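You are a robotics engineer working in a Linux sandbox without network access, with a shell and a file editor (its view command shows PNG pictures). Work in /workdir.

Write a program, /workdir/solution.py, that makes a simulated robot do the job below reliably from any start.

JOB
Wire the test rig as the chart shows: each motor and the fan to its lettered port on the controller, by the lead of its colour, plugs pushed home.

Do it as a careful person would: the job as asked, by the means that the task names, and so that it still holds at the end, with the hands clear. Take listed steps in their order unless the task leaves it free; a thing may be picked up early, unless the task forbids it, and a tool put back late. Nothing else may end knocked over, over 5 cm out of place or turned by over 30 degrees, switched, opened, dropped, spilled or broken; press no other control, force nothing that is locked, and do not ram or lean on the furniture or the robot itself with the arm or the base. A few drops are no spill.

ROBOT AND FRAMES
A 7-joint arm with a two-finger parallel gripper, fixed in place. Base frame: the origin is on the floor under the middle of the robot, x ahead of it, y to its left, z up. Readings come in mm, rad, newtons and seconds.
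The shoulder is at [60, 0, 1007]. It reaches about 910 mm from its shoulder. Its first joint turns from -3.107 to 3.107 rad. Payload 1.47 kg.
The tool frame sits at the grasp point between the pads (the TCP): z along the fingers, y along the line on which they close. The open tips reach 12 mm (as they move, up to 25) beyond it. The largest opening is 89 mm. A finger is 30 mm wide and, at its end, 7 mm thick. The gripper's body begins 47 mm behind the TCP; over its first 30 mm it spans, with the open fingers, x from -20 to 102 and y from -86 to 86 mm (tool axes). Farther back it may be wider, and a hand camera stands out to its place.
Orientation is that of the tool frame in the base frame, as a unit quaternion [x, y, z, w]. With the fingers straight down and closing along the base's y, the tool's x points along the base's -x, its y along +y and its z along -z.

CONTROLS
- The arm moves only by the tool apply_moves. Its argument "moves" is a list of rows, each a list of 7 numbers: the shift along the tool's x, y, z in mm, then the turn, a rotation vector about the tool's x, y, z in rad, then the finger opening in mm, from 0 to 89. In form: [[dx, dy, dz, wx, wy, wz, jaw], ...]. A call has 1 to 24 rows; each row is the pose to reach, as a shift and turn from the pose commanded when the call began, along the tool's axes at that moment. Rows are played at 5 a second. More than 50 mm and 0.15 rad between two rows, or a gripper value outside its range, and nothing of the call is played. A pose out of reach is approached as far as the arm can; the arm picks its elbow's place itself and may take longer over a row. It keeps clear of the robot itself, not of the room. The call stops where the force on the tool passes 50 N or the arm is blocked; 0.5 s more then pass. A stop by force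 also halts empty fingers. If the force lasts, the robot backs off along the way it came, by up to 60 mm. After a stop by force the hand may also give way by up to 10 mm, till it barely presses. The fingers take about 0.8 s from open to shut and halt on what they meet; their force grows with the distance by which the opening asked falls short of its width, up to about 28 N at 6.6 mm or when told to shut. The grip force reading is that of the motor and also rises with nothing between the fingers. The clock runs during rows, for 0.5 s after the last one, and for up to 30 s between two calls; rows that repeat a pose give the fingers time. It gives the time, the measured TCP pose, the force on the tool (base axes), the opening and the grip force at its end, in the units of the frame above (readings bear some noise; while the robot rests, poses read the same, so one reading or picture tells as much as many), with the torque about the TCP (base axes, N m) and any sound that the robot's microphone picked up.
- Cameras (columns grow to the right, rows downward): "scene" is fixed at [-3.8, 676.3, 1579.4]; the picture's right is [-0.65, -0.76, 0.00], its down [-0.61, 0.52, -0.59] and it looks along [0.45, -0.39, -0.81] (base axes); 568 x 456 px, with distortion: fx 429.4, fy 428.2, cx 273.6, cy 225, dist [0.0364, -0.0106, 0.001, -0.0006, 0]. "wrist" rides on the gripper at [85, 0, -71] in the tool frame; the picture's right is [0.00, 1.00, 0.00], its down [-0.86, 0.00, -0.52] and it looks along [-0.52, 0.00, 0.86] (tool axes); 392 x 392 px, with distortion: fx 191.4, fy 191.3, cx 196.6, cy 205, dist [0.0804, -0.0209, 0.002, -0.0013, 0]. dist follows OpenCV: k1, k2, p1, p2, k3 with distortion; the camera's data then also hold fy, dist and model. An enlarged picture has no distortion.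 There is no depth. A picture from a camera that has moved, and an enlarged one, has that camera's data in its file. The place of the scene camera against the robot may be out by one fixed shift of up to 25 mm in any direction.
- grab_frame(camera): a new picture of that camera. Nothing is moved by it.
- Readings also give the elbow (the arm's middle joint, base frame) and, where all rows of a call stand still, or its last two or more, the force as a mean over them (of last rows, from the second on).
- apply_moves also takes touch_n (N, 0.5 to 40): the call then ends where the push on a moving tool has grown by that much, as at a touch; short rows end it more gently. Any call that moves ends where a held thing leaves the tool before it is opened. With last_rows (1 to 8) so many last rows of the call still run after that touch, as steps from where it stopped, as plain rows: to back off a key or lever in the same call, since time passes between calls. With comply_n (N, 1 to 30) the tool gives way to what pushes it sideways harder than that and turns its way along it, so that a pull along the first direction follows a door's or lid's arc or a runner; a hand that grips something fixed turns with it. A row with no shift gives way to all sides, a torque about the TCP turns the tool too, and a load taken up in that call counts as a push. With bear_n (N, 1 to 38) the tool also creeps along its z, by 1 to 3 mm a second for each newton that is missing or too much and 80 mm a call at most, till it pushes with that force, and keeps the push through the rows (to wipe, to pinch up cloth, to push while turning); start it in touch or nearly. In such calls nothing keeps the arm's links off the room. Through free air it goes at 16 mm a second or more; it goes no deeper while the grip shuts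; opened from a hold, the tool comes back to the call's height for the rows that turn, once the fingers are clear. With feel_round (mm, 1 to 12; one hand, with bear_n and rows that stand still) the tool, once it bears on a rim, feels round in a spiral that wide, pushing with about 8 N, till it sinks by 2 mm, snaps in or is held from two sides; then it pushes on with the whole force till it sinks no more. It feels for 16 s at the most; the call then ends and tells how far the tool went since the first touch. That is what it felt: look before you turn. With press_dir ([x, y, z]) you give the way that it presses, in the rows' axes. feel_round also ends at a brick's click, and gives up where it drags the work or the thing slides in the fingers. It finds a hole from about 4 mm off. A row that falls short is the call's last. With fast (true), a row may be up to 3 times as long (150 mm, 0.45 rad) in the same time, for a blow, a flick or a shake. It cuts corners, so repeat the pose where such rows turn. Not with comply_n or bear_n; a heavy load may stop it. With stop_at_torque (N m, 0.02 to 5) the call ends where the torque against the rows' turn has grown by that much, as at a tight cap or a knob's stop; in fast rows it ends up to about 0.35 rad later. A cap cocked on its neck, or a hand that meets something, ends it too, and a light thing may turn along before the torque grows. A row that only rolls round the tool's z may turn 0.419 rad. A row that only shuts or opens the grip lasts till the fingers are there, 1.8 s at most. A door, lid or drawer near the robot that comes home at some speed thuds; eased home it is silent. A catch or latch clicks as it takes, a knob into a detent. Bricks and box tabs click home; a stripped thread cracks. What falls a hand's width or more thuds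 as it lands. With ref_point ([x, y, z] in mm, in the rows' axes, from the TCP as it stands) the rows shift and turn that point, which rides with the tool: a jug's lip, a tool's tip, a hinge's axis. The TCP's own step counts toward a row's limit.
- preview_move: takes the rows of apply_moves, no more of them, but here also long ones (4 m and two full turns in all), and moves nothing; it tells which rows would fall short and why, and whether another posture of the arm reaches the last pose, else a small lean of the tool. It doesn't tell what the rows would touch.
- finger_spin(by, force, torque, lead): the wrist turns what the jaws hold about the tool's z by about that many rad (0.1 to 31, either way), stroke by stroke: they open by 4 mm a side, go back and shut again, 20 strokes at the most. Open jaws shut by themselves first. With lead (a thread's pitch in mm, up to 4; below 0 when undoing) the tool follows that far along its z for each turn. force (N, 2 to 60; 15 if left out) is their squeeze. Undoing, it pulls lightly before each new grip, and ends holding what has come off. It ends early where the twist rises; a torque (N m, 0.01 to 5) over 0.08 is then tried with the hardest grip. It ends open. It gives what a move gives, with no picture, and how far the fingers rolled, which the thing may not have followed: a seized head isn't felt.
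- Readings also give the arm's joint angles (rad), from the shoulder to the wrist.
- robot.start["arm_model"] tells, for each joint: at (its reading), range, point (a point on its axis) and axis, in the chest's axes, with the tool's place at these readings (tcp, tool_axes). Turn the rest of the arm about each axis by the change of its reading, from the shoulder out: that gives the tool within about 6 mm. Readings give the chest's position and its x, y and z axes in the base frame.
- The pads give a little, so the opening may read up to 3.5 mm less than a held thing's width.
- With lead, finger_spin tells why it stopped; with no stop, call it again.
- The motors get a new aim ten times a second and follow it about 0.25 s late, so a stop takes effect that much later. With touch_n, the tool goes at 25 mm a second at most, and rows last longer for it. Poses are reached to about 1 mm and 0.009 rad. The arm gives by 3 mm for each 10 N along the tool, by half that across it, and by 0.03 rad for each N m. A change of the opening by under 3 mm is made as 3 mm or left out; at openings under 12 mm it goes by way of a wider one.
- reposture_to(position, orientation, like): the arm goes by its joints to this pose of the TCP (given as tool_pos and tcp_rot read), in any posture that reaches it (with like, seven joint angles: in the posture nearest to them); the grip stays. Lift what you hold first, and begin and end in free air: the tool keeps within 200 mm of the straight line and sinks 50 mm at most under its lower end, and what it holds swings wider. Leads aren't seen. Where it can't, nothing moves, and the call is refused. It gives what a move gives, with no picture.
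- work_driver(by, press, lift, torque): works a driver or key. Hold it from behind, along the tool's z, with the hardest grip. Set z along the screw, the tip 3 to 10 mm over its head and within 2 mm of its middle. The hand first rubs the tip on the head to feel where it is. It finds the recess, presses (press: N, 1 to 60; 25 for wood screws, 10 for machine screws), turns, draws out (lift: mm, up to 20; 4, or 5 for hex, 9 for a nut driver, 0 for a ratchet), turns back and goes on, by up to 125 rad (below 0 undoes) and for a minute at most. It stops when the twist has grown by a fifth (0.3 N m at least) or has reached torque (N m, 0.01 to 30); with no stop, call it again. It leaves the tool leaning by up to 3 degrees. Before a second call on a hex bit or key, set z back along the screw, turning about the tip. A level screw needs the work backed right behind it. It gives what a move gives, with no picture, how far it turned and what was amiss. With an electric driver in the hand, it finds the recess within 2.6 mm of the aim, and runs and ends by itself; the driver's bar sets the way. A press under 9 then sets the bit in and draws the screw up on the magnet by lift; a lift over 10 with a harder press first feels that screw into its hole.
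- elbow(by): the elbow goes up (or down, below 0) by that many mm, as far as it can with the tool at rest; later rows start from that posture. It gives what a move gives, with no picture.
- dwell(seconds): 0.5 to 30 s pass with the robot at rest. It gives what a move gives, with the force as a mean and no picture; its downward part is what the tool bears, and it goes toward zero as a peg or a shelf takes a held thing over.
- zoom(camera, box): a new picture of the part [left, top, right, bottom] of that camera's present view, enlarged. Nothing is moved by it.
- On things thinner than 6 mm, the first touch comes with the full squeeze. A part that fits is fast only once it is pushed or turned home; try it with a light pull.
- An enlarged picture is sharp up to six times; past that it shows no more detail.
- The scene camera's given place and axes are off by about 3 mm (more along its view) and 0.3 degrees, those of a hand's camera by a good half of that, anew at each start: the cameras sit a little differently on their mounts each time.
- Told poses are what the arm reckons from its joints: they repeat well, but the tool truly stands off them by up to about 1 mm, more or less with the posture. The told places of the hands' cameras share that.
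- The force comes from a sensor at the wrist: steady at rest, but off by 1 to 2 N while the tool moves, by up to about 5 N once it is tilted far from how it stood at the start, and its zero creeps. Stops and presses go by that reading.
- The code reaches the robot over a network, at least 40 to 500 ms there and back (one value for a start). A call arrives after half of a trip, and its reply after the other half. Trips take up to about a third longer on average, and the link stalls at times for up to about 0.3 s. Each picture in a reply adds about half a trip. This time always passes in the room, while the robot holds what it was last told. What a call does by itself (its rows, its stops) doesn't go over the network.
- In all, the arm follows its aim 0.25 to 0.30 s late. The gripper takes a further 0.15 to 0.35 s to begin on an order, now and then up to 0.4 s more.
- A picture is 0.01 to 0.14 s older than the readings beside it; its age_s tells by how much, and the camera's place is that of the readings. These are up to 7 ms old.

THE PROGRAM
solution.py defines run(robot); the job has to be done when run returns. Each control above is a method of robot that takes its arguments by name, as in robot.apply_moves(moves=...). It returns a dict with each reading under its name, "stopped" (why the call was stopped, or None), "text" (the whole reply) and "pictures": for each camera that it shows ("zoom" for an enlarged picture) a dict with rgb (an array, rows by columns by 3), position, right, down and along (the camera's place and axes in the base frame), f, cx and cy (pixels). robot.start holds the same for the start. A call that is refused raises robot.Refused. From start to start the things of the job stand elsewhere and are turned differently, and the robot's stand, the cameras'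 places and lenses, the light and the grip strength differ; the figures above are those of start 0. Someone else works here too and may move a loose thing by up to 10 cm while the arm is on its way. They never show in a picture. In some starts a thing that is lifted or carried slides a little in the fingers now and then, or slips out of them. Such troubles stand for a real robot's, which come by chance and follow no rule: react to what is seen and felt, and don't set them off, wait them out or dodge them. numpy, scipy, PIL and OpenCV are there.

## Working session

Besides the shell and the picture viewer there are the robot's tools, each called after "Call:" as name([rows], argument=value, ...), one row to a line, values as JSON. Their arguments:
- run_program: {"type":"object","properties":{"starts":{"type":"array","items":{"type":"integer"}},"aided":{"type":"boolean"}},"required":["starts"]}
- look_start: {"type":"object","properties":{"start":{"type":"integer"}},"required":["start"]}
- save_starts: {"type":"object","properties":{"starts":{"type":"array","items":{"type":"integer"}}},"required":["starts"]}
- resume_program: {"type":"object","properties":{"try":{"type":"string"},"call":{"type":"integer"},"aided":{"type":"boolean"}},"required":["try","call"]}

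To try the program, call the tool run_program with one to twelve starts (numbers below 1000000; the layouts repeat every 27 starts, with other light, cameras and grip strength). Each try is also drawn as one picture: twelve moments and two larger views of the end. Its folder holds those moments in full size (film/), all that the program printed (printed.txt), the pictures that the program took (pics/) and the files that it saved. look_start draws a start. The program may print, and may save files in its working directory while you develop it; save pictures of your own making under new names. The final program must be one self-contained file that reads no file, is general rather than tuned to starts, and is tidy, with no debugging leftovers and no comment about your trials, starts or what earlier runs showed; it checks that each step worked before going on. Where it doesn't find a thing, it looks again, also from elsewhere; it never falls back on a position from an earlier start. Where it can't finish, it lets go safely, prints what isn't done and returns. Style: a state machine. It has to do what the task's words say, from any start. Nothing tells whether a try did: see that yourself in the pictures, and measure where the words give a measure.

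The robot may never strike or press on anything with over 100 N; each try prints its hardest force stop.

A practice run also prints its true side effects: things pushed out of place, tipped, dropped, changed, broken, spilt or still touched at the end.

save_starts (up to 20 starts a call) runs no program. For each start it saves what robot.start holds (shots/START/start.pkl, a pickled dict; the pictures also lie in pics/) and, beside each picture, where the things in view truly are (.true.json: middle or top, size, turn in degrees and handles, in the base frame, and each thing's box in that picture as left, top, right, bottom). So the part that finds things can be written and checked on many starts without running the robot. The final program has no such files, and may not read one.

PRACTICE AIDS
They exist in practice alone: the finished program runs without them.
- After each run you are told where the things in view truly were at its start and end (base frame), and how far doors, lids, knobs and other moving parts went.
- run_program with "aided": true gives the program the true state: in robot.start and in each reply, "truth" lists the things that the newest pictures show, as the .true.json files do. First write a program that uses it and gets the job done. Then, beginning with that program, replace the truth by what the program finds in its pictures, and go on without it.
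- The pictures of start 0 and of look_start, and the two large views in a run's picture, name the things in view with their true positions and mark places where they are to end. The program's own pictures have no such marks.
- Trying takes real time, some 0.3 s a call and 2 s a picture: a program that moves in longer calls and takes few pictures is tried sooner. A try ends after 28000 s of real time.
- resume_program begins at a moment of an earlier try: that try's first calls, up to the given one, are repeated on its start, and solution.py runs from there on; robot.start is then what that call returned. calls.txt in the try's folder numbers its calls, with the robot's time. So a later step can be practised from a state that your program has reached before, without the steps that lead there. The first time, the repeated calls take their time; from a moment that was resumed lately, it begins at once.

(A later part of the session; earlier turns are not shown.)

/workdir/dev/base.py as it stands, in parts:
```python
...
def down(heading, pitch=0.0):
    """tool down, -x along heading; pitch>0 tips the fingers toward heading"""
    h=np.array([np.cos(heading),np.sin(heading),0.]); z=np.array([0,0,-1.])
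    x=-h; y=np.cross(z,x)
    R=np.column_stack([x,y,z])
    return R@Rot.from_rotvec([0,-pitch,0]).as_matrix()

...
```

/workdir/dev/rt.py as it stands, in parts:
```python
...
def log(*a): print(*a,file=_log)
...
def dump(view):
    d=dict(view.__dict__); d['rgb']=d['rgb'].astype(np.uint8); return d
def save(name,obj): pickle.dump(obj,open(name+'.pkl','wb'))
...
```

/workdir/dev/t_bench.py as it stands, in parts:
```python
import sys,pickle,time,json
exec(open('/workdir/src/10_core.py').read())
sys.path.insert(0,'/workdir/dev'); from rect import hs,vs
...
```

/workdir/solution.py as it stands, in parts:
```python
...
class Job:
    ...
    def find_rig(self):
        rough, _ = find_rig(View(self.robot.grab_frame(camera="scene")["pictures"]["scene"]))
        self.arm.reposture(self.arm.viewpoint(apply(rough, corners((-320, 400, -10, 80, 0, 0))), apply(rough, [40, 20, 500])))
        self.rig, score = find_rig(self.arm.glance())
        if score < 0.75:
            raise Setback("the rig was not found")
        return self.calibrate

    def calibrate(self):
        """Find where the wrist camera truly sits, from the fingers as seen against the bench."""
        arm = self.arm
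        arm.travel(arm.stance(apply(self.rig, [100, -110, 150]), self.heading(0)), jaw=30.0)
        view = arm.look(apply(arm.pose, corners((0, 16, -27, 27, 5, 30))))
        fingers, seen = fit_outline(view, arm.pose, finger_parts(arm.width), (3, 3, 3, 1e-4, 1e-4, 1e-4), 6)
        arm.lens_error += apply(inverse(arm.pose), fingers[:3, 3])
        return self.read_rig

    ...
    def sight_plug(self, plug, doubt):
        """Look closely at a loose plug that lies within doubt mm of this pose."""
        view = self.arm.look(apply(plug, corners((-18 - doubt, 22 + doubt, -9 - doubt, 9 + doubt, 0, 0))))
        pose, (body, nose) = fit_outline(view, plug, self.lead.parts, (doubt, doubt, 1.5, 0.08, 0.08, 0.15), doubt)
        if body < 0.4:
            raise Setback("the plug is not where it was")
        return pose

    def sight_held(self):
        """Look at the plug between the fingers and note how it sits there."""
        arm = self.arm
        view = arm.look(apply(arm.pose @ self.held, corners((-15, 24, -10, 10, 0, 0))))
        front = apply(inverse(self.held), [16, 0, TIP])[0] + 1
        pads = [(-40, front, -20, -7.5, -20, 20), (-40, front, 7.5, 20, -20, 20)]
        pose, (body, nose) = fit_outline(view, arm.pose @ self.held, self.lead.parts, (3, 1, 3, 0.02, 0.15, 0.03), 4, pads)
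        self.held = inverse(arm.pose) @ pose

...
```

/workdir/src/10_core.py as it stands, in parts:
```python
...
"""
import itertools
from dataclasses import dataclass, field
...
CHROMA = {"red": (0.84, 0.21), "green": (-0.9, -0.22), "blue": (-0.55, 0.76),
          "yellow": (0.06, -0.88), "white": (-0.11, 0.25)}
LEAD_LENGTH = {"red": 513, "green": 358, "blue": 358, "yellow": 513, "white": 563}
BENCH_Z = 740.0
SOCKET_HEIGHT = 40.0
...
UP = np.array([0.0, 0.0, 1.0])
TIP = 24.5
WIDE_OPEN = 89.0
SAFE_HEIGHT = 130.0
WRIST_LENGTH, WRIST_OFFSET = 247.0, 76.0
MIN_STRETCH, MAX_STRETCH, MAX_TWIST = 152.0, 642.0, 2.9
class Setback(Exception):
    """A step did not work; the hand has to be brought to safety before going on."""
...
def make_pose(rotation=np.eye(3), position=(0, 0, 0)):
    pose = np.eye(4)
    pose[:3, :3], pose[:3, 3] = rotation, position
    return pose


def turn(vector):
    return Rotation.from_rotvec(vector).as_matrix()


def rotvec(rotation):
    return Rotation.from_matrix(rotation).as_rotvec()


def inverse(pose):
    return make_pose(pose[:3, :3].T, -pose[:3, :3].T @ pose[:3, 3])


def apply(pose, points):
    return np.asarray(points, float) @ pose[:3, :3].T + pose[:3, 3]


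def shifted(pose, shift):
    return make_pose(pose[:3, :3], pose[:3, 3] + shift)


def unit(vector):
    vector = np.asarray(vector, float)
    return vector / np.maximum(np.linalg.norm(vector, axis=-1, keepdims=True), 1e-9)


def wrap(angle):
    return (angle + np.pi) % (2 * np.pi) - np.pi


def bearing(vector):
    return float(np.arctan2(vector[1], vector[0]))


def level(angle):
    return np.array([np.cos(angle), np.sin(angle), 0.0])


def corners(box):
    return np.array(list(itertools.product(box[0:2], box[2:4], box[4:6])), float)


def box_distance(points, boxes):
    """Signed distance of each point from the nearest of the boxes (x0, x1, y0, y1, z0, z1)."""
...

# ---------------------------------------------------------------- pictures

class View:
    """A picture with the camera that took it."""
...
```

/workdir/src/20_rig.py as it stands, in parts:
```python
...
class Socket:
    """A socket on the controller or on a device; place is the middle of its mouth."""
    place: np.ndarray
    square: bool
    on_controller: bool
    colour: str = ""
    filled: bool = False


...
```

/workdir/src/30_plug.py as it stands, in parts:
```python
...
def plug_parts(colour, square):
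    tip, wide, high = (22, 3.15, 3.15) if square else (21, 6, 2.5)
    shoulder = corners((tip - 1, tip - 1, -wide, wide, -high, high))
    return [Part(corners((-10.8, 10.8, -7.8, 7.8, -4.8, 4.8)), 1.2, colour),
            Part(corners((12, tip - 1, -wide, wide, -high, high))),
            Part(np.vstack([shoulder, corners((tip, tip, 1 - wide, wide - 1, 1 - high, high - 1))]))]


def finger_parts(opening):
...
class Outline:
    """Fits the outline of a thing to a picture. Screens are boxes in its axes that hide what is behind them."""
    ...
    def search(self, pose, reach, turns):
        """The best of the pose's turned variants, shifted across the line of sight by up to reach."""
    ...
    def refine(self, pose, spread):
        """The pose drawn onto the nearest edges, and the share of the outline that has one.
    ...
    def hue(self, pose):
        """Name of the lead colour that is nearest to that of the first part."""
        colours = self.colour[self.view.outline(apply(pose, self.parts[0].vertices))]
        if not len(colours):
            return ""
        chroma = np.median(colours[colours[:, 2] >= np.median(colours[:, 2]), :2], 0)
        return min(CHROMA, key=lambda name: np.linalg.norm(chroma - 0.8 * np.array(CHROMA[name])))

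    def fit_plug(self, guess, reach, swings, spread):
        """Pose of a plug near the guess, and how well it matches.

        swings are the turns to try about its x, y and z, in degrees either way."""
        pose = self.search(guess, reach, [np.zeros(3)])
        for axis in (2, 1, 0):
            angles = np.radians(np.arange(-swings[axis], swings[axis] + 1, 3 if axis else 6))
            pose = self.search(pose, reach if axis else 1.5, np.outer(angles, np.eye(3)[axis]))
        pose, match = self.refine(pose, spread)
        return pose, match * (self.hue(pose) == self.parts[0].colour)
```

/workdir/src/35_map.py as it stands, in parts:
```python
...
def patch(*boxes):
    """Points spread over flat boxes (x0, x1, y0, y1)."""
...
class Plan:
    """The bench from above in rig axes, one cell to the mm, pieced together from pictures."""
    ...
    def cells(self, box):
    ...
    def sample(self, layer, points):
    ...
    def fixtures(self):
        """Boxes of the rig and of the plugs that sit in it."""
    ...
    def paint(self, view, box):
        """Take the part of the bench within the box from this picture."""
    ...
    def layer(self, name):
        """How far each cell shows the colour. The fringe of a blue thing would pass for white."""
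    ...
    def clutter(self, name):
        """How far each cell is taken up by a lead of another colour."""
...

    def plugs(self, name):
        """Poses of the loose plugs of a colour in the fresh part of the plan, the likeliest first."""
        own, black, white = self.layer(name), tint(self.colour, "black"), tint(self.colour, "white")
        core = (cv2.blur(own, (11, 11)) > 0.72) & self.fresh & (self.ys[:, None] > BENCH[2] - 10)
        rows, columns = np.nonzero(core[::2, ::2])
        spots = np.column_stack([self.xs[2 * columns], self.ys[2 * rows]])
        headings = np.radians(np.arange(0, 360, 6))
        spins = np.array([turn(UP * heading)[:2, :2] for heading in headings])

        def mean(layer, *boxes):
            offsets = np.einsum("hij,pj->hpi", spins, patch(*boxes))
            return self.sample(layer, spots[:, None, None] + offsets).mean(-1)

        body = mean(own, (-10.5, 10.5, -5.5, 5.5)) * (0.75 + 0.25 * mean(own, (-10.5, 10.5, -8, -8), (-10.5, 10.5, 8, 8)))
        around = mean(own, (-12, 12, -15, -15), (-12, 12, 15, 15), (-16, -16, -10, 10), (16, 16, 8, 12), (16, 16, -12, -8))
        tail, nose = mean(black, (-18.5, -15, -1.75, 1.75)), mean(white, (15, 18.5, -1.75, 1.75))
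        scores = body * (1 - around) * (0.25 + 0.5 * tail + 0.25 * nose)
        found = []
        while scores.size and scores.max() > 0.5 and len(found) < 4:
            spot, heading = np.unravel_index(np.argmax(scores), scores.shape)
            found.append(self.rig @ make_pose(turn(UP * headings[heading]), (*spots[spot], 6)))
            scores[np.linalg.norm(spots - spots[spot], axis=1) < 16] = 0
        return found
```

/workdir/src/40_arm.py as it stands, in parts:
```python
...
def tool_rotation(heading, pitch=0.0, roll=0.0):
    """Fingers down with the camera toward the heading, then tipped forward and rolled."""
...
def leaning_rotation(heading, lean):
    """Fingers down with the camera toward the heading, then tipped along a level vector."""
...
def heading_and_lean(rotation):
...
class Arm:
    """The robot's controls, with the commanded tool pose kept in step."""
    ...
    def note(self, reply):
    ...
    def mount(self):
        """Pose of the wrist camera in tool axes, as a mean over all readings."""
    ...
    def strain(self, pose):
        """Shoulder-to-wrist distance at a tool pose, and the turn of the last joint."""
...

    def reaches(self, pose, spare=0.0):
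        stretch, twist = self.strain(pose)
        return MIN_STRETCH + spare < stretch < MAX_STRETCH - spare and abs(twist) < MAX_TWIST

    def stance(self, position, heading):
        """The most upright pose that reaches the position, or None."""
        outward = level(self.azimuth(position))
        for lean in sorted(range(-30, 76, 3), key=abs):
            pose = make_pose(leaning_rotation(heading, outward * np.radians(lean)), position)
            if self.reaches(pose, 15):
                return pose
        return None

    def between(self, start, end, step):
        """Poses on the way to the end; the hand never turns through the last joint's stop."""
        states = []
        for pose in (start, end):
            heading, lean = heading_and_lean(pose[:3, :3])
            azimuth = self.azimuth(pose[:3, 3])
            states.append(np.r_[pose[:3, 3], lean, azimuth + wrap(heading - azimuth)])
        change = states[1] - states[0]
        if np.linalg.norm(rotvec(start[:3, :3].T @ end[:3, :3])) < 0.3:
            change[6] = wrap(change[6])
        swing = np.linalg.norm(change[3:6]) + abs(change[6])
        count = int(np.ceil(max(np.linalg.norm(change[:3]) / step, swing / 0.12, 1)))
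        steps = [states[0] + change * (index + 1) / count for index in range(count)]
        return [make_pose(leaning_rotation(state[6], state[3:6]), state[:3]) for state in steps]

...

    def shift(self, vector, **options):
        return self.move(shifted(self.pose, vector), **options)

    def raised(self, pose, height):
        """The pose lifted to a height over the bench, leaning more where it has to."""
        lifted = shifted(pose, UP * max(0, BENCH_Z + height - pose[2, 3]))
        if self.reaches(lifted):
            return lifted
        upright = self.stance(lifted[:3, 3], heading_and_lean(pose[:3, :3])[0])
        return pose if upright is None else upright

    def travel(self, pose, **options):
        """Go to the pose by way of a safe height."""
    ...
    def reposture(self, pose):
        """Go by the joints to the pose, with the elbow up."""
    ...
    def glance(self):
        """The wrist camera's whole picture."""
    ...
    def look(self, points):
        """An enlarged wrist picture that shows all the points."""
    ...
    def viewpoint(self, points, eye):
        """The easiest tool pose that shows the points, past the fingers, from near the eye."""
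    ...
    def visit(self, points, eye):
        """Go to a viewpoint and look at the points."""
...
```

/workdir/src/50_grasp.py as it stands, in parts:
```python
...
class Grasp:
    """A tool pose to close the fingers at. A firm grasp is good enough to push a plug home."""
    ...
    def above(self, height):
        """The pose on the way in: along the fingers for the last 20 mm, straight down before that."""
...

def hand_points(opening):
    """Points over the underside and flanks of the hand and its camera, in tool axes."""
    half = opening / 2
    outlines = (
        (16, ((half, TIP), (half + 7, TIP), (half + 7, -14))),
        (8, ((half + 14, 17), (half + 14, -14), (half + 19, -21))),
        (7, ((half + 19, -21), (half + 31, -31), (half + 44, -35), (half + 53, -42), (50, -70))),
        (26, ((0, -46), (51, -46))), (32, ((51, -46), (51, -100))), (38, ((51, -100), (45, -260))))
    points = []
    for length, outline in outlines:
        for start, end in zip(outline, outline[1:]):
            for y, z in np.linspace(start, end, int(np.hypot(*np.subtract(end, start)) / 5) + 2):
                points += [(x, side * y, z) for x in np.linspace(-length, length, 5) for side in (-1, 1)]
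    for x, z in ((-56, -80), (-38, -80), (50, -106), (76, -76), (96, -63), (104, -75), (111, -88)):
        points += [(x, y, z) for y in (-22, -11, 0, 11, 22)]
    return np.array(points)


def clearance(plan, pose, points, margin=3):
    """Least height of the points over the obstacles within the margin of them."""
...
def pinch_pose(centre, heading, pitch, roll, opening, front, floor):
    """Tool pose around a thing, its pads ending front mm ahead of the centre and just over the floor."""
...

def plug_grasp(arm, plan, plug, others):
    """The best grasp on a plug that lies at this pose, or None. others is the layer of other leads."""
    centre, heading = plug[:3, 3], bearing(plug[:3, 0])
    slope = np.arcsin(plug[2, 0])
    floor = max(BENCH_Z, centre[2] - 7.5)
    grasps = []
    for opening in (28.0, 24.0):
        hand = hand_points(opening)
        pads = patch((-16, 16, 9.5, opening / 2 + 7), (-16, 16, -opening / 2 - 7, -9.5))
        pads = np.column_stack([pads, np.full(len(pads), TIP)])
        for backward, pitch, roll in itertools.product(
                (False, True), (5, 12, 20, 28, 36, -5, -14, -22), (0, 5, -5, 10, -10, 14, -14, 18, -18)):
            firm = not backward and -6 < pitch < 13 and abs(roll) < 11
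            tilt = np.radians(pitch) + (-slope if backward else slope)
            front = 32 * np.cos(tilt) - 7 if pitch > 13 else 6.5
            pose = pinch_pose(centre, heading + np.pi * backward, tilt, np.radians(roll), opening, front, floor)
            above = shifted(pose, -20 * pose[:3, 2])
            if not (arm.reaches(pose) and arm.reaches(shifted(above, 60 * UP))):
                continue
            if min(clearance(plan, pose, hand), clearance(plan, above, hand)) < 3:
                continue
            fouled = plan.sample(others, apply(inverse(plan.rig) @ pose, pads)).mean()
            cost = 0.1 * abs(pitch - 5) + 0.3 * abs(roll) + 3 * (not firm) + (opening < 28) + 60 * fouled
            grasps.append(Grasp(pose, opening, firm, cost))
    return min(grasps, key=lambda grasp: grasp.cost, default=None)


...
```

View /workdir/v/a.png

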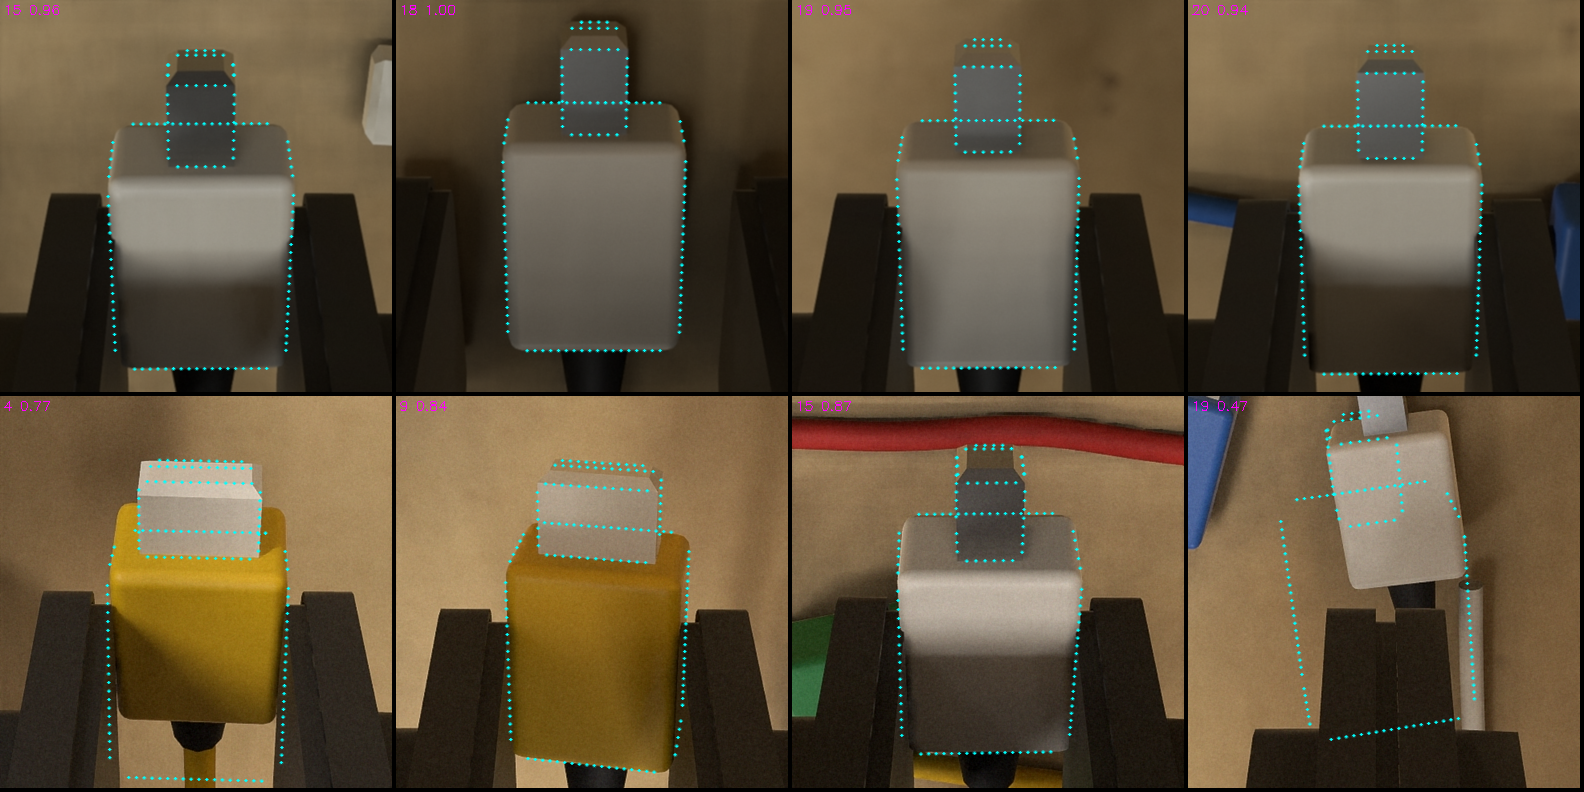

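```bash
cd /workdir && python3 - <<'E'
def sub(f,a,b,n=1):
    s=open(f).read(); assert a in s,(f,a); open(f,'w').write(s.replace(a,b,n))
f='src/30_plug.py'
s=open(f).read(); s=s[:s.index("    def fit_plug(")]+'''    def fit_plug(self, pose, reach, swings, spread):
        """Pose of a plug near the given one, and how well it matches.

        swings are the turns to try, in order, as (axis, degrees either way)."""
        for axis, swing in swings:
            angles = np.radians(np.arange(-swing, swing + 1, 3 if axis else 6))
            pose = self.search(pose, reach, np.outer(angles, np.eye(3)[axis]))
            reach = min(reach, 3)
        pose, match = self.refine(pose, spread)
        return pose, match * (self.hue(pose) == self.parts[0].colour)
'''
open(f,'w').write(s)
f='src/40_arm.py'
s=open(f).read()
a=s.index("    def between(self"); b=s.index("    def shift(self")
s=s[:a]+'''    def path(self, waypoints, step, split=1):
        """Poses through the waypoints, split to a row; the hand never turns through the last joint's stop."""
        poses = [self.pose]
        for end in waypoints:
            states = []
            for pose in (poses[-1], end):
                heading, lean = heading_and_lean(pose[:3, :3])
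                azimuth = self.azimuth(pose[:3, 3])
                states.append(np.r_[pose[:3, 3], lean, azimuth + wrap(heading - azimuth)])
            change = states[1] - states[0]
            if np.linalg.norm(rotvec(poses[-1][:3, :3].T @ end[:3, :3])) < 0.3:
                change[6] = wrap(change[6])
            rows = max(np.linalg.norm(change[:3]) / step, (np.linalg.norm(change[3:6]) + abs(change[6])) / 0.12)
            for state in np.linspace(states[0], states[0] + change, int(np.ceil(rows * split - 1e-6)) + 1)[1:]:
                poses.append(make_pose(leaning_rotation(state[6], state[3:6]), state[:3]))
        return poses

    def play(self, poses, touch=None):
        """Play the poses as the rows of one call; tells whether the touch came."""
        steps = [inverse(self.pose) @ pose for pose in poses]
        rows = [[*map(float, step[:3, 3]), *map(float, rotvec(step[:3, :3])), float(self.jaw)] for step in steps]
        reply = self.note(self.robot.apply_moves(moves=rows, **({} if touch is None else {"touch_n": touch})))
        if not reply["stopped"] and "out of reach" not in reply["text"]:
            self.pose = poses[-1]
            return False
        self.pose = self.measured
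        if touch is None or "as much as was asked" not in reply["text"]:
            raise Setback(reply["stopped"] or "a pose was out of reach")
        return True

    def move(self, *waypoints, step=45.0, jaw=None, touch=None):
        """Go through the waypoints. With touch, tells whether something was met on the way."""
        if jaw is not None:
            self.jaw = jaw
        poses = self.path(waypoints, step)[1:] or [self.pose]
        return any(self.play(poses[first:first + 24], touch) for first in range(0, len(poses), 24))

    def glide(self, *waypoints):
        """Go through the waypoints so smoothly that a hanging lead does not swing."""
        poses = self.path(waypoints, 45.0, 50)
        times = np.arange(1, 25) / 24
        shares = times - np.sin(2 * np.pi * times) / (2 * np.pi)
        legs = int(np.ceil(len(poses) / 600))
        for leg in range(legs):
            self.play([poses[round((leg + share) / legs * (len(poses) - 1))] for share in shares])

'''+s[b:]
s=s.replace('''        """The most upright pose that reaches the position, or None."""
''','''        """The most upright pose that reaches the position, or else the one that comes nearest."""
''').replace('''        for lean in sorted(range(-30, 76, 3), key=abs):
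            pose = make_pose(leaning_rotation(heading, outward * np.radians(lean)), position)
            if self.reaches(pose, 15):
                return pose
        return None
''','''        poses = (make_pose(leaning_rotation(heading, outward * np.radians(lean)), position)
                 for lean in sorted(range(-30, 73, 3), key=abs))
        return min(poses, key=lambda pose: self.excess(pose, 15))
''').replace('''    def reaches(self, pose, spare=0.0):
        stretch, twist = self.strain(pose)
        return MIN_STRETCH + spare < stretch < MAX_STRETCH - spare and abs(twist) < MAX_TWIST
''','''    def excess(self, pose, spare=0.0):
        """How far a pose is out of reach."""
        stretch, twist = self.strain(pose)
        return max(0, MIN_STRETCH + spare - stretch, stretch - MAX_STRETCH + spare, 200 * (abs(twist) - MAX_TWIST))

    def reaches(self, pose, spare=0.0):
        return self.excess(pose, spare) == 0
''').replace('''        if self.reaches(lifted):
            return lifted
        upright = self.stance(lifted[:3, 3], heading_and_lean(pose[:3, :3])[0])
        return pose if upright is None else upright
''','''        return lifted if self.reaches(lifted) else self.stance(lifted[:3, 3], heading_and_lean(pose[:3, :3])[0])
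''')
open(f,'w').write(s)
f='src/50_grasp.py'
s=open(f).read(); s=s[:s.index("def plug_grasp(")]+'''def on_side(plug):
    return abs(plug[2, 1]) > abs(plug[2, 2])


def plug_grasp(arm, plan, plug, clutter):
    """The best grasp on a plug that lies at this pose, or None. clutter is the layer of the other leads."""
    centre, heading, slope = plug[:3, 3], bearing(plug[:3, 0]), np.arcsin(plug[2, 0])
    floor = max(BENCH_Z, centre[2] - (10.5 if on_side(plug) else 7.5))
    top = np.pad(patch((-12, 12, -7, 7)), ((0, 0), (0, 1)))
    covered = plan.sample(clutter, apply(inverse(plan.rig) @ plug, top)).mean()
    choices = []
    for opening, backward, pitch, roll, lift in itertools.product(
            (28.0, 24.0), (False, True), (2, 7, 12, 20, 28, 36, -5, -14, -22),
            (0, 5, -5, 10, -10, 14, -14, 18, -18), (0, 4)):
        firm = not (backward or lift or on_side(plug)) and 0 < pitch < 13 and abs(roll) < 11
        cost = 0.1 * abs(pitch - 2) + 0.3 * abs(roll) + 6 * (not firm) + (opening < 28) + lift / 2 + 40 * covered
        if not (lift and abs(roll) > 5):
            choices.append((cost, firm, opening, backward, np.radians(pitch), np.radians(roll), lift))
    best = None
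    for cost, firm, opening, backward, pitch, roll, lift in sorted(choices):
        if best and best.cost <= cost:
            break
        tilt = pitch + (-slope if backward else slope)
        front = 32 * np.cos(tilt) - 7 if pitch > 0.25 else 7.5
        pose = pinch_pose(centre, heading + np.pi * backward, tilt, roll, opening, front, floor + lift)
        grasp = Grasp(pose, opening, firm, cost)
        if not (arm.reaches(pose) and arm.reaches(grasp.above(90))):
            continue
        if min(clearance(plan, stage, hand_points(opening)) for stage in (pose, grasp.above(20))) < 3:
            continue
        tips = patch((-16, 16, 9.5, opening / 2 + 7), (-16, 16, -opening / 2 - 7, -9.5))
        tips = apply(inverse(plan.rig) @ pose, np.column_stack([tips, np.full(len(tips), TIP)]))
        grasp.cost += 80 * np.mean(plan.sample(clutter, tips) * (tips[:, 2] < 4))
        best = grasp if best is None or grasp.cost < best.cost else best
    return best


def hanging(rotation, length):
    """For a plug held at this rotation: the way to the tip of the plug that hangs from it, and where that one faces."""
    tail = -rotation[:, 0]
    bend = np.arccos(-tail[2])
    facing = turn(unit(np.cross(tail, -UP)) * bend) @ rotation[:, 2]
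    share = bend / (np.pi / 2)
    return 55 * share ** 1.3 * level(bearing(tail)) - (length + 21 - 38 * share ** 2) * UP, facing
'''
s=s.replace("def hand_points(opening):","@functools.lru_cache(maxsize=None)\ndef hand_points(opening):")
open(f,'w').write(s)
sub('src/10_core.py',"import itertools","import functools\nimport itertools")
sub('src/10_core.py',"SAFE_HEIGHT = 130.0","SAFE_HEIGHT = 130.0\nFRONT_LANE, BACK_LANE = -110.0, 135.0")
sub('src/35_map.py','''    def plugs(self''','''    def room(self, name):
        """Distance of each cell from the leads of other colours."""
        return ndimage.distance_transform_edt(cv2.blur(self.clutter(name), (5, 5)) < 0.4)

    def plugs(self''')
E
cat > src/60_job.py <<'E'


# ---------------------------------------------------------------- the job

TILES = [(x - 190, x + 190, y - 135, y + 135) for y in (-90, 180) for x in (380, 20, -340)]
FACES = ((-315, -150), (-110, 110), (150, 400))
AIMS = ((0, 0), (0, 2), (0, -2), (2, 0), (-2, 0), (0, 4), (0, -4))
MAX_ROUNDS = 20


@dataclass
class Lead:
    """A lead: its sockets from left to right, its loose plugs as last seen, and where picks have failed."""
    colour: str
    sockets: list
    plugs: list = field(default_factory=list)
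    misses: list = field(default_factory=list)
    rounds: int = 0

    @property
    def empty(self):
        return [socket for socket in self.sockets if not socket.filled]

    @property
    def length(self):
        return LEAD_LENGTH[self.colour]

    @property
    def parts(self):
        return plug_parts(self.colour, self.sockets[0].square)


class Job:
    """The state machine. Each state is a method that returns the next state."""

    def __init__(self, robot):
        self.robot, self.arm = robot, Arm(robot)
        self.rig = self.plan = None
        self.leads = []
        self.searches = 0
        self.lead = None        # the lead in work
        self.plug = None        # pose of the plug to pick
        self.held = None        # pose of the plug in the fingers, in tool axes
        self.socket = None      # where that plug is to go
        self.anchor = None      # where the lead's other end is, if that is known
        self.relay = False      # whether the other end has to be laid down anew

    def local(self, point):
        return apply(inverse(self.rig), point)

    def heading(self, angle):
        return bearing(self.rig[:3, 0]) + angle

    # ------------------------------------------------------------ states: getting to know the bench

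    def find_rig(self):
        """Find the rig in the scene picture, or by looking round, and confirm it from above."""
        arm = self.arm
        self.searches += 1
        if self.searches > 8:
            return self.finish
        if self.searches == 1:
            view = View(self.robot.grab_frame(camera="scene")["pictures"]["scene"])
        else:
            azimuth = (0, 0.8, -0.8, 0.4, -0.4, 1.3, -1.3)[self.searches - 2]
            arm.reposture(make_pose(tool_rotation(azimuth, 0.5), arm.shoulder + 400 * level(azimuth) + 200 * UP))
            view = arm.glance()
        rough, _ = find_rig(view)
        arm.reposture(arm.viewpoint(apply(rough, corners((-320, 400, -10, 80, 0, 0))), apply(rough, [40, 20, 500])))
        self.rig, score = find_rig(arm.glance())
        return self.calibrate if score > 0.75 else self.find_rig

    def calibrate(self):
        """Find where the wrist camera truly sits, from the fingers as seen against the bench."""
        arm = self.arm
        for x in (100, 200, 0):
            arm.travel(arm.stance(apply(self.rig, [x, FRONT_LANE, 150]), self.heading(0)), jaw=30.0)
            view = arm.look(apply(arm.pose, corners((0, 16, -27, 27, 5, 30))))
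            outline = Outline(view, finger_parts(arm.width))
            fingers, match = outline.refine(outline.search(arm.pose, 5, [np.zeros(3)]), (3, 3, 3, 1e-4, 1e-4, 1e-4))
            if match > 0.45:
                arm.lens_error += apply(inverse(arm.pose), fingers[:3, 3])
                break
        return self.read_rig

    def read_rig(self):
        """Find the sockets, and pair them by their letters."""
        views = [self.arm.visit(apply(self.rig, corners((left, right, 0, 0, -5, 80))),
                                apply(self.rig, [(left + right) / 2, -130, 230 + 10 * self.searches]))
                 for left, right in FACES]
        self.rig, sockets = read_rig(self.rig, views)
        sockets.sort(key=lambda socket: self.local(socket.place)[0])
        self.leads = [Lead(colour, [socket for socket in sockets if socket.colour == colour]) for colour in CHROMA]
        self.plan = Plan(self.rig, sockets)
        return self.survey

    def survey(self):
        for tile in TILES[:3] + TILES[:2:-1]:
            self.refresh(tile)
        for lead in self.leads:
            lead.plugs = self.plan.plugs(lead.colour)[:len(lead.empty)]
        return self.choose

    # ------------------------------------------------------------ states: wiring

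    def choose(self):
        """Settle which plug is next, where it goes, and whether its lead has to be laid out anew."""
        waiting = [lead for lead in self.leads if lead.empty and lead.rounds < MAX_ROUNDS]
        if not waiting:
            return self.check
        lead = self.lead = min(waiting, key=self.rank)
        lead.rounds += 1
        self.locate()
        grasps = [self.grasp_on(plug) for plug in lead.plugs]
        options = []
        for index, (plug, grasp) in enumerate(zip(lead.plugs, grasps)):
            if len(lead.empty) == 1:
                seated = next(socket for socket in lead.sockets if socket.filled)
                socket, anchor, relay = lead.empty[0], seated.place, False
            elif len(lead.plugs) == 1:
                socket, anchor, relay = lead.sockets[0], None, True
            else:
                anchor, other = lead.plugs[1 - index][:3, 3], grasps[1 - index]
                socket = lead.sockets[int(self.local(plug[:3, 3])[0] > self.local(anchor)[0])]
                relay = (other is None or other.cost > 6 or self.local(anchor)[1] > 0
                         or np.linalg.norm(anchor - socket.place) > lead.length - 60)
            if grasp is not None:
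                options.append((grasp.cost + 6 * relay, plug, socket, anchor, relay))
        if not options:
            return self.unplug if len(lead.empty) == 1 else self.rake
        _, self.plug, self.socket, self.anchor, self.relay = min(options, key=lambda option: option[0])
        return self.pick

    def pick(self):
        """Come down on the plug, looking again on the way, and take it."""
        arm, plug = self.arm, self.plug
        grasp = self.grasp_on(plug)
        self.lead.misses.append(plug[:3, 3])
        arm.travel(grasp.above(90), jaw=grasp.opening)
        self.plan.fresh[:] = False
        for doubt, height in ((8, 35), (3, 17)):
            plug = self.sight_plug(plug, doubt)
            grasp = plug_grasp(arm, self.plan, plug, self.plan.clutter(self.lead.colour))
            if grasp is None:
                raise Setback("there is no room for the fingers")
            arm.move(grasp.above(max(height, 30)), grasp.above(height), jaw=grasp.opening)
        if arm.move(shifted(grasp.pose, -1.5 * UP), touch=5):
            if arm.pose[2, 3] > grasp.pose[2, 3] + 6:
                raise Setback("the fingers met something")
            arm.shift(0.8 * UP)
        self.close_on(self.sight_plug(plug, 3))
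        arm.move(grasp.above(20), grasp.above(60))
        self.sight_held()
        self.lead.misses.pop()
        return self.hoist if self.relay else self.insert

    def hoist(self):
        """Lift the whole lead clear of the bench and the rig by the held plug."""
        arm = self.arm
        heading = heading_and_lean(arm.pose[:3, :3])[0]
        far = self.local(arm.pose[:3, 3] if self.anchor is None else self.anchor)
        behind = self.anchor is None or max(far[1], self.local(arm.pose[:3, 3])[1]) > -15
        height = self.lead.length + (110 if behind else 60)
        near = np.array([self.local(arm.shoulder)[0], BACK_LANE if far[1] > 35 else FRONT_LANE, height])
        aims = np.linspace([far[0], near[1], height], near, 12)
        top = min((arm.stance(apply(self.rig, aim), heading) for aim in aims[1:]), key=lambda pose: arm.excess(pose, 15))
        start = arm.raised(arm.pose, SAFE_HEIGHT)
        stages = [arm.stance(point, heading) for point in np.linspace(start[:3, 3], top[:3, 3], 6)[1:]]
        arm.move(start, *stages[:3], step=35)
        arm.glide(*stages[3:])
        return self.lay

    def lay(self):
        """Land the hanging plug flat on a clear spot in front of the rig, and pay the lead out toward its socket."""
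        arm, lead = self.arm, self.lead
        spots = [(*self.spots(socket.place, side)[0], socket, side) for socket, side in zip(lead.sockets, (1, -1))]
        _, spot, self.socket, side = min(spots, key=lambda option: option[0])
        self.anchor, self.relay = spot[:3, 3], False
        now = heading_and_lean(arm.pose[:3, :3])[0]
        landings = []
        for heading in np.radians(np.arange(0, 360, 10)):
            pose = shifted(arm.pose, 0)
            for _ in range(3):
                reach, facing = hanging(pose[:3, :3] @ self.held[:3, :3], lead.length)
                pose = arm.stance(apply(spot, [14, 0, 6]) - reach - pose[:3, :3] @ self.held[:3, 3], heading)
            askew = np.arcsin(min(1, abs(facing @ spot[:3, 1])))
            landings.append((askew + 0.08 * abs(wrap(heading - now)) + arm.excess(pose, 10), pose))
        landing = min(landings, key=lambda option: option[0])[1]
        arm.glide(arm.raised(landing, arm.pose[2, 3] - BENCH_Z), landing)
        arm.shift(-80 * (spot[:3, 0] + UP), step=14)
        end = apply(self.rig, [self.local(self.socket.place)[0] + 30 * side, FRONT_LANE, SAFE_HEIGHT])
        heading = heading_and_lean(landing[:3, :3])[0]
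        arm.move(*(arm.stance(point, heading) for point in np.linspace(arm.pose[:3, 3], end, 4)[1:]), step=35)
        lead.plugs = [spot]
        return self.insert

    def insert(self):
        """Line the plug up with its socket and push it home, trying a little beside the aim after a miss."""
        arm, socket = self.arm, self.socket
        if not self.insertable():
            return self.put_down
        self.sight_socket(socket)
        arm.move(shifted(self.entry(37), 25 * UP))
        for right, up in AIMS:
            arm.move(self.entry(37))
            self.sight_held()
            if not self.insertable():
                break
            if self.push(self.rig[:3, :3] @ [right, 0, up]):
                return self.release
        return self.put_down

    def release(self):
        """Let go of the plug in its socket, and see that it is home."""
        arm = self.arm
        arm.move(arm.measured)
        arm.move(jaw=26.0)
        self.held = None
        arm.shift(70 * UP)
        return self.confirm(self.socket)

    def put_down(self):
        """Set the held plug on a clear spot where it can be gripped well; one held by its faces is tipped flat."""
        arm = self.arm
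        anchor = self.local(arm.pose[:3, 3] if self.anchor is None else self.anchor)
        side = 1 if self.local(self.socket.place)[0] > anchor[0] else -1
        lying = self.held
        if on_side(self.held):
            lying = self.held @ make_pose(turn([np.pi / 4 * np.sign(self.held[2, 1]), 0, 0]))
        hand = hand_points(28.0)
        for _, spot in self.spots(apply(self.rig, anchor), side):
            poses = [spot @ make_pose(turn([angle, 0, 0])) @ inverse(lying) for angle in (0, np.pi)]
            pose = min(poses, key=lambda candidate: candidate[2, 2])
            pose = shifted(pose, UP * max(0, BENCH_Z + 1 - apply(pose, hand)[:, 2].min()))
            if arm.reaches(pose, 10) and clearance(self.plan, pose, hand) > 8:
                break
        arm.travel(shifted(pose, 18 * UP))
        if arm.move(pose, touch=4):
            arm.shift(1.5 * UP)
        arm.move(jaw=28.0)
        self.held = None
        self.lead.plugs.append(spot)
        arm.shift(-30 * pose[:3, 2], step=15)
        return self.choose

    def unplug(self):
        """Draw a plug out again, to seat it anew or to fetch a far end that cannot be gripped."""
        arm, lead = self.arm, self.lead
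        socket = self.socket = min((socket for socket in lead.sockets if socket.filled), key=lambda socket: socket.home)
        plug = self.sight_seated(socket)
        if plug is None:
            socket.filled = False
            return self.choose
        grasp = Grasp(pinch_pose(plug[:3, 3], self.heading(np.pi / 2), 0.1, 0, 26, 7.5, plug[2, 3] - 7), 26.0, True, 0)
        arm.move(grasp.above(70), grasp.above(17), jaw=grasp.opening)
        if arm.move(grasp.pose, touch=5):
            raise Setback("the fingers met something")
        self.plan.fresh[:] = False
        self.close_on(plug)
        socket.filled = False
        arm.shift(-37 * self.rig[:3, 1], step=3)
        self.sight_held()
        self.relay = socket.home
        self.anchor = next((other.place for other in lead.sockets if other.filled), lead.plugs[0][:3, 3] if lead.plugs else None)
        return self.hoist if self.relay else self.insert

    def rake(self):
        """Draw the cable toward the open bench with shut fingers, until a plug can be gripped."""
        arm, plan = self.arm, self.plan
        rows, columns = np.nonzero((cv2.blur(plan.layer(self.lead.colour), (5, 5)) > 0.55)[::4, ::4])
        points = np.column_stack([plan.xs[4 * columns], plan.ys[4 * rows], np.zeros(len(rows))])
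        ends = np.array([self.local(plug[:3, 3]) for plug in self.lead.plugs] or [(0, 0, 0)])
        behind = np.linalg.norm(points[:, None] - ends, axis=-1).min(1)
        plan.fresh[:] = False
        for point in points[np.argsort(abs(behind - 55) + 1000 * (behind < 40))][:150]:
            stroke = np.clip((BACK_LANE - 15 if point[1] > 35 else FRONT_LANE) - point[1], -110, 110)
            way = self.rig[:3, 1] * np.sign(stroke)
            for pitch, turned in itertools.product(np.radians((0, 10, 20, 30, 40)), (0, np.pi / 2, -np.pi / 2)):
                pose = pinch_pose(apply(self.rig, point), self.heading(np.pi / 2 + turned), pitch, 0, 0, 0, BENCH_Z)
                tips = apply(pose, corners((-16, 16, -7, 7, TIP, TIP)))
                offset = apply(self.rig, point) - tips.mean(0)
                pose = shifted(pose, offset * (1, 1, 0) - way * (8 + np.ptp(tips @ way) / 2))
                stages = [shifted(pose, 60 * UP), pose, shifted(pose, way * (abs(stroke) + 8))]
                if abs(stroke) > 25 and all(arm.reaches(stage) and clearance(plan, stage, hand_points(0.0)) > 3
                                            for stage in stages):
                    arm.travel(stages[0], jaw=0.0)
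                    arm.move(shifted(pose, 15 * UP))
                    arm.move(shifted(pose, -3 * UP), touch=4)
                    arm.shift(2 * UP)
                    arm.shift(stages[2][:3, 3] - pose[:3, 3], touch=12)
                    arm.shift(30 * UP - 5 * way)
                    self.lead.misses.clear()
                    return self.choose
        self.lead.misses.clear()
        raise Setback("the lead cannot be reached")

    def check(self):
        """Look at every plug once more."""
        for socket in self.plan.sockets:
            self.lead = next(lead for lead in self.leads if lead.colour == socket.colour)
            if socket.filled and self.lead.rounds < MAX_ROUNDS:
                state = self.confirm(socket)
                if not socket.home:
                    return state
        return self.finish

    def recover(self):
        """Bring the hand to safety after a setback; a plug that is still held is put down."""
        arm = self.arm
        if self.held is not None and arm.width > 8:
            if abs(self.local(arm.pose[:3, 3])[1] + 25) < 25 and 45 < arm.pose[2, 3] - BENCH_Z < 80:
                arm.shift(-25 * self.rig[:3, 1], step=4)
            return self.put_down
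        return self.let_go

    def let_go(self):
        arm = self.arm
        self.held = None
        arm.move(jaw=max(26.0, arm.jaw))
        arm.move(shifted(arm.pose, -15 * arm.pose[:3, 2]), arm.raised(arm.pose, SAFE_HEIGHT + 30))
        if self.plan is None:
            return self.find_rig
        self.plan.fresh[:] = False
        return self.choose

    def finish(self):
        """Take the hand away and tell what is not done."""
        self.arm.move(self.arm.raised(self.arm.pose, 250))
        return None

    # ------------------------------------------------------------ planning

    def rank(self, lead):
        """Stubborn leads last, a begun one first, then those in front, then those whose loop covers least."""
        left, right = (self.local(socket.place)[0] for socket in lead.sockets)
        others = [self.local(plug[:3, 3]) for other in self.leads if other is not lead and other.empty
                  for plug in other.plugs]
        covered = sum(left - 35 < x < right + 35 and y < 0 for x, y, _ in others)
        depth = max((self.local(plug[:3, 3])[1] for plug in lead.plugs), default=0)
        return lead.rounds // 8, len(lead.empty), depth > 0, covered * (depth <= 0), lead.length

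    def grasp_on(self, plug):
        """The best grasp on a plug of the lead in work; it counts as worse for each miss there."""
        grasp = plug_grasp(self.arm, self.plan, plug, self.plan.clutter(self.lead.colour))
        misses = sum(np.linalg.norm(miss - plug[:3, 3]) < 12 for miss in self.lead.misses)
        if grasp is None or misses > 2:
            return None
        grasp.cost += 4 * misses
        return grasp

    def spots(self, anchor, side):
        """Places in front of the rig for a plug whose lead comes from the anchor, as (cost, pose), the best first."""
        places = np.array(list(itertools.product(range(-440, 431, 10), range(-150, -79, 10), [6])))
        slack = self.lead.length - 110 - side * (places[:, 0] - self.local(anchor)[0])
        room = self.plan.sample(self.plan.room(self.lead.colour), places)
        costs = np.maximum(slack / 60, -slack / 8) + abs(places[:, 1] - FRONT_LANE) / 25 + np.maximum(55 - room, 0) / 6
        heading = self.heading(0 if side > 0 else np.pi)
        spots = [(costs[index], make_pose(turn(UP * heading), apply(self.rig, places[index]))) for index in np.argsort(costs)]
        return [(cost, spot) for cost, spot in spots
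                if self.arm.reaches(make_pose(tool_rotation(heading, 0.12), spot[:3, 3] + 22 * UP), 15)]

    def entry(self, gap):
        """Tool pose that holds the plug in line with its socket, gap mm short of home."""
        plug = make_pose(turn(UP * self.heading(np.pi / 2)), self.socket.place - (12 + gap) * self.rig[:3, 1])
        poses = [plug @ make_pose(turn([angle, 0, 0])) @ inverse(self.held) for angle in (0, np.pi)]
        return min(poses, key=lambda pose: pose[2, 2])

    def insertable(self):
        """Whether the plug sits well enough in the fingers, and the hand has room to push it home."""
        pose = self.entry(0)
        hand = self.local(apply(pose, hand_points(26.0))) - self.local(self.socket.place) * (0, 1, 0)
        return (self.held[2, 3] < 29 and pose[2, 2] < -0.9 and self.arm.reaches(pose, 8)
                and box_distance(hand, self.plan.fixtures()).min() > 1)

    # ------------------------------------------------------------ looking

    def refresh(self, tile):
        if self.plan.fresh[self.plan.cells(tile)].mean() < 0.9:
            eye = [np.mean(tile[:2]), 0.6 * np.mean(tile[2:]), 400]
            self.plan.paint(self.arm.visit(apply(self.rig, corners((*tile, 0, 0))), apply(self.rig, eye)), tile)

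    def locate(self):
        """Find the loose plugs of the lead in work, looking first where they were last."""
        lead = self.lead
        if len(lead.empty) == 2:
            for tile in TILES[:3]:
                self.refresh(tile)
        places = [self.local(plug[:3, 3]) for plug in lead.plugs] or [np.zeros(3)]
        for tile in sorted(TILES, key=lambda tile: box_distance(places, [(*tile, -999, 999)]).min()):
            if len(self.plan.plugs(lead.colour)) < len(lead.empty):
                self.refresh(tile)
        lead.plugs = self.plan.plugs(lead.colour)[:len(lead.empty)]

    def sight_plug(self, plug, doubt):
        """Look closely at a loose plug that lies within doubt mm of this pose."""
        view = self.arm.look(apply(plug, corners((-18 - doubt, 22 + doubt, -9 - doubt, 9 + doubt, 0, 0))))
        outline = Outline(view, self.lead.parts)
        guesses = [plug, shifted(plug, (-3 if on_side(plug) else 3) * UP) @ make_pose(turn([np.pi / 2, 0, 0]))]
        fits = []
        for guess in guesses:
            fits.append(outline.fit_plug(guess, doubt, ((2, 15), (1, 21), (0, 12)), (2, 2, 2, 0.1, 0.1, 0.1)))
            if fits[-1][1] > 0.88:
                break
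        pose, match = max(fits, key=lambda fit: fit[1])
        if match < 0.65:
            raise Setback("the plug is not where it was")
        return pose

    def sight_held(self):
        """Look at the plug between the fingers and note how it sits there."""
        arm = self.arm
        view = arm.look(apply(arm.pose @ self.held, corners((-17, 24, -10, 10, 0, 0))))
        across = 2 if on_side(self.held) else 1
        front, flank = apply(inverse(self.held), [16, 0, TIP])[0] + 1, (4.5 if across == 2 else 7.5)
        pads = [np.r_[-40, front, np.roll([*span, -20, 20], 2 * across - 2)] for span in ((-20, -flank), (flank, 20))]
        pose, match = Outline(view, self.lead.parts, pads).fit_plug(
            arm.pose @ self.held, 8, ((across, 30), (0, 12), (3 - across, 3)), (1, 1, 1, 0.1, 0.1, 0.05))
        if match < 0.65:
            raise Setback("the plug does not show between the fingers")
        self.held = inverse(arm.pose) @ pose

    def face(self, socket, side):
        """Look down at a socket from the front, side mm to its right."""
        rotation = tool_rotation(self.heading(np.pi / 2), np.radians(22))
        eye = socket.place + self.rig[:3, :3] @ [side, -80, 150]
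        pose = make_pose(rotation, eye - rotation @ self.arm.mount[:3, 3])
        near = abs(self.local(self.arm.pose[:3, 3]) - self.local(pose[:3, 3]))[1:].max() < 5
        (self.arm.move if near else self.arm.travel)(pose)
        return self.arm.look(socket.place + corners((-20, 20, -34, 12, 0, 0)) @ self.rig[:3, :3].T)

    def sight_socket(self, socket):
        """Fix the socket's place by two looks."""
        lines = [(UP[None] / 1.5, [(BENCH_Z + SOCKET_HEIGHT) / 1.5])]
        for side in (-30, 30):
            view = self.face(socket, side)
            spot, score = match_socket(view, self.rig, socket, (6, 9))
            if score < 0.55:
                raise Setback("the socket does not show")
            across = linalg.null_space(unit(spot - view.origin)[None]).T / 0.2
            lines.append((across, across @ spot))
        socket.place = np.linalg.lstsq(*map(np.concatenate, zip(*lines)), rcond=None)[0]

    def sight_seated(self, socket):
        """Pose of the plug in a socket, or None."""
        home = make_pose(turn(UP * self.heading(np.pi / 2)), socket.place - 12 * self.rig[:3, 1])
        for side in (0, 30, -30):
            outline = Outline(self.face(socket, side), self.lead.parts[:1], [(-22, -12, -4, 4, -4, 4)])
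            pose, match = outline.fit_plug(home, 6, ((2, 0),), (0.7, 0.7, 0.7, 0.02, 0.02, 0.02))
            if match > 0.6:
                return pose
        return None

    def confirm(self, socket):
        """Note whether the socket holds its plug and whether that is home; gives the state that follows."""
        socket.filled = True
        plug = self.sight_seated(socket)
        socket.filled = plug is not None
        socket.home = socket.filled and (socket.place - plug[:3, 3]) @ self.rig[:3, 1] < 14.2
        if socket.filled and not socket.home:
            self.lead.rounds += 1
            return self.unplug
        return self.choose

    # ------------------------------------------------------------ feeling

    def close_on(self, plug):
        """Shut the fingers on the plug, and on nothing else."""
        arm = self.arm
        arm.move(jaw=0.0)
        held = inverse(arm.pose) @ plug
        width = abs(held[1, 1:3]) @ (18, 12)
        if not -4 < arm.width - width < 2.5:
            raise Setback("the fingers did not close on the plug alone")
        held[1, 3] = 0
        self.held = held

    def push(self, offset):
        """Push the plug into its socket until it snaps; backs off and tells so if it does not go in."""
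        arm, into = self.arm, self.rig[:3, 1]
        arm.move(shifted(self.entry(13), offset), step=15)
        idle = arm.force
        for gap in (0, *np.arange(-2.5, -21, -2.5)):
            arm.move(shifted(self.entry(gap), offset), step=3)
            force = (idle - arm.force) @ into
            short = (self.entry(0) - arm.measured)[:3, 3] @ into
            if "snap" in arm.reply["text"]:
                return True
            if force > (34 if short < 6 else 19):
                break
        if short < 1:
            return True
        arm.move(shifted(self.entry(15), offset), step=4)
        return False


def run(robot):
    job = Job(robot)
    state, setbacks = job.find_rig, 0
    while state and setbacks < 80:
        try:
            state = state()
        except (Setback, robot.Refused):
            setbacks += 1
            state = job.let_go if state in (job.recover, job.put_down) else job.recover
    undone = [lead.colour for lead in job.leads if not all(socket.home for socket in lead.sockets)]
    if undone or not job.leads:
        print("Not done:", ", ".join(f"the {colour} lead" for colour in undone) or "the rig was not found")
E
sed -i 's/^    filled: bool = False/    filled: bool = False\n    home: bool = False/' src/20_rig.py
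cat > dev/trace.py <<'E'
import traceback as _tb
_views=[]
JOB=[None]
def _fmt(p,job=None):
    q=inverse(JOB[0].rig)@p
    return '(%.1f %.1f %.1f h%.0f u%.0f r%.0f)'%(*q[:3,3],np.degrees(bearing(q[:3,0])),np.degrees(np.arcsin(np.clip(q[2,0],-1,1))),np.degrees(np.arctan2(q[2,1],q[2,2])))
def _pack(view):
    d=dump(view); d['rgb']=cv2.imencode('.png',d['rgb'])[1]; d['hidden']=None; return d
def _wrap(cls,name):
    def deco(f):
        old=getattr(cls,name)
        def new(self,*a,**k): return f(old,self,*a,**k)
        new.__name__=name; setattr(cls,name,new)
    return deco
@_wrap(Outline,'fit_plug')
def _(old,self,guess,*a):
    pose,m=old(self,guess,*a); n=len(_views); _views.append(0); j=JOB[0]
    save('fit%03d'%n,dict(view=_pack(self.view),guess=guess,parts=[(p.vertices,p.radius,p.colour) for p in self.parts],args=a,screens=self.screens,pose=pose,seen=m,tool=j.arm.pose))
    r=inverse(j.arm.pose)@pose
    kind='seat' if len(self.parts)==1 else 'held' if self.screens else 'look'
    log('   fit%03d'%n,kind,'%.2f'%m,_fmt(pose),'moved',np.round((inverse(guess)@pose)[:3,3],1),'intool',np.round(r[:3,3],1),'pitch %.1f roll %.1f'%(np.degrees(np.arctan2(r[2,0],r[0,0])),np.degrees(np.arcsin(r[2,1]))))
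    return pose,m
@_wrap(Outline,'refine')
def _(old,self,guess,*a):
    pose,m=old(self,guess,*a)
    if self.parts[0].colour=='black': log('   lens',(inverse(JOB[0].arm.pose)@pose)[:3,3],'%.2f'%m)
    return pose,m
_match=match_socket
def match_socket(view,rig,socket,search):
    spot,score=_match(view,rig,socket,search)
    if search[0]<10 and score<.8: log('   socket',apply(inverse(rig),spot),'%.2f'%score)
    return spot,score
@_wrap(Arm,'note')
def _(old,self,reply):
    if reply.get('stopped') and 'as was asked' not in reply['stopped'] or 'heard' in reply['text'] and 'snap' not in reply['text'] or 'out of reach' in reply['text']:
        log('   !!',reply['time'],reply.get('stopped'),[l[:150] for l in reply['text'].split('\n') if 'heard' in l or 'out of reach' in l])
    old(self,reply)
    j=JOB[0]
    if j and _push: _push.append((round(float(-self.force@j.rig[:3,1])),round(float((j.entry(0)-self.measured)[:3,3]@j.rig[:3,1]),1)))
    elif np.linalg.norm(self.force)>12: log('   FORCE',reply['time'],self.force)
    return reply
_push=[]
@_wrap(Job,'push')
def _(old,self,offset):
    _push.append(0)
    try: r=old(self,offset)
    finally: p=_push[2:]; _push.clear()
    e=self.rig[:3,:3].T@(self.arm.measured-self.entry(0))[:3,3]
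    log('   PUSH','HIT' if r else 'MISS','snap' in self.arm.reply['text'],self.lead.colour,'socket',np.round(self.local(self.socket.place),1),'aim',np.round(offset@self.rig[:3,:3]),'err',np.round(e,1),'F',np.round(self.arm.force@self.rig[:3,:3]),p)
    return r
@_wrap(Job,'close_on')
def _(old,self,p):
    try: old(self,p)
    finally: log('   width',self.arm.width,'tool',_fmt(self.arm.pose))
@_wrap(Job,'__init__')
def _(old,self,robot): old(self,robot); JOB[0]=self
_plans=[]
def _state(old,self):
    log('%.0f'%self.arm.reply['time'],old.__name__.upper(),self.lead.colour if self.lead else '')
    try: r=old(self)
    except Exception as e:
        log('   SETBACK',repr(e)[:200],'' if isinstance(e,Setback) else _tb.format_exc()); raise
    if old.__name__ in('choose','survey') and self.plan is not None:
        cv2.imwrite('plan%02d.jpg'%len(_plans),np.clip(np.exp(self.plan.colour[::-1,:,2:]+np.stack([self.plan.colour[::-1,:,1]-.35,0*self.plan.colour[::-1,:,0],self.plan.colour[::-1,:,0]+.17],-1)-(self.plan.colour[::-1,:,:2].sum(-1,keepdims=True))/3)*150,0,255).astype(np.uint8)); _plans.append(0)
    if old.__name__=='choose' and self.lead:
        g=self.grasp_on(self.plug) if r==self.pick else None
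        log('   plan%02d'%(len(_plans)-1),self.lead.colour,[_fmt(p) for p in self.lead.plugs],*(['take',_fmt(self.plug),'cost %.1f'%g.cost,'firm' if g.firm else 'weak','to %d'%self.local(self.socket.place)[0],'RELAY'*bool(self.relay)] if g else []))
    if old.__name__=='lay': log('   spot',_fmt(self.lead.plugs[0]))
    return r
for _n in 'find_rig calibrate read_rig survey choose pick hoist lay insert release put_down unplug rake check recover let_go finish'.split(): _wrap(Job,_n)(_state)
E
dev/build.sh dev/rt.py dev/trace.py
```

```text
(no output)
```

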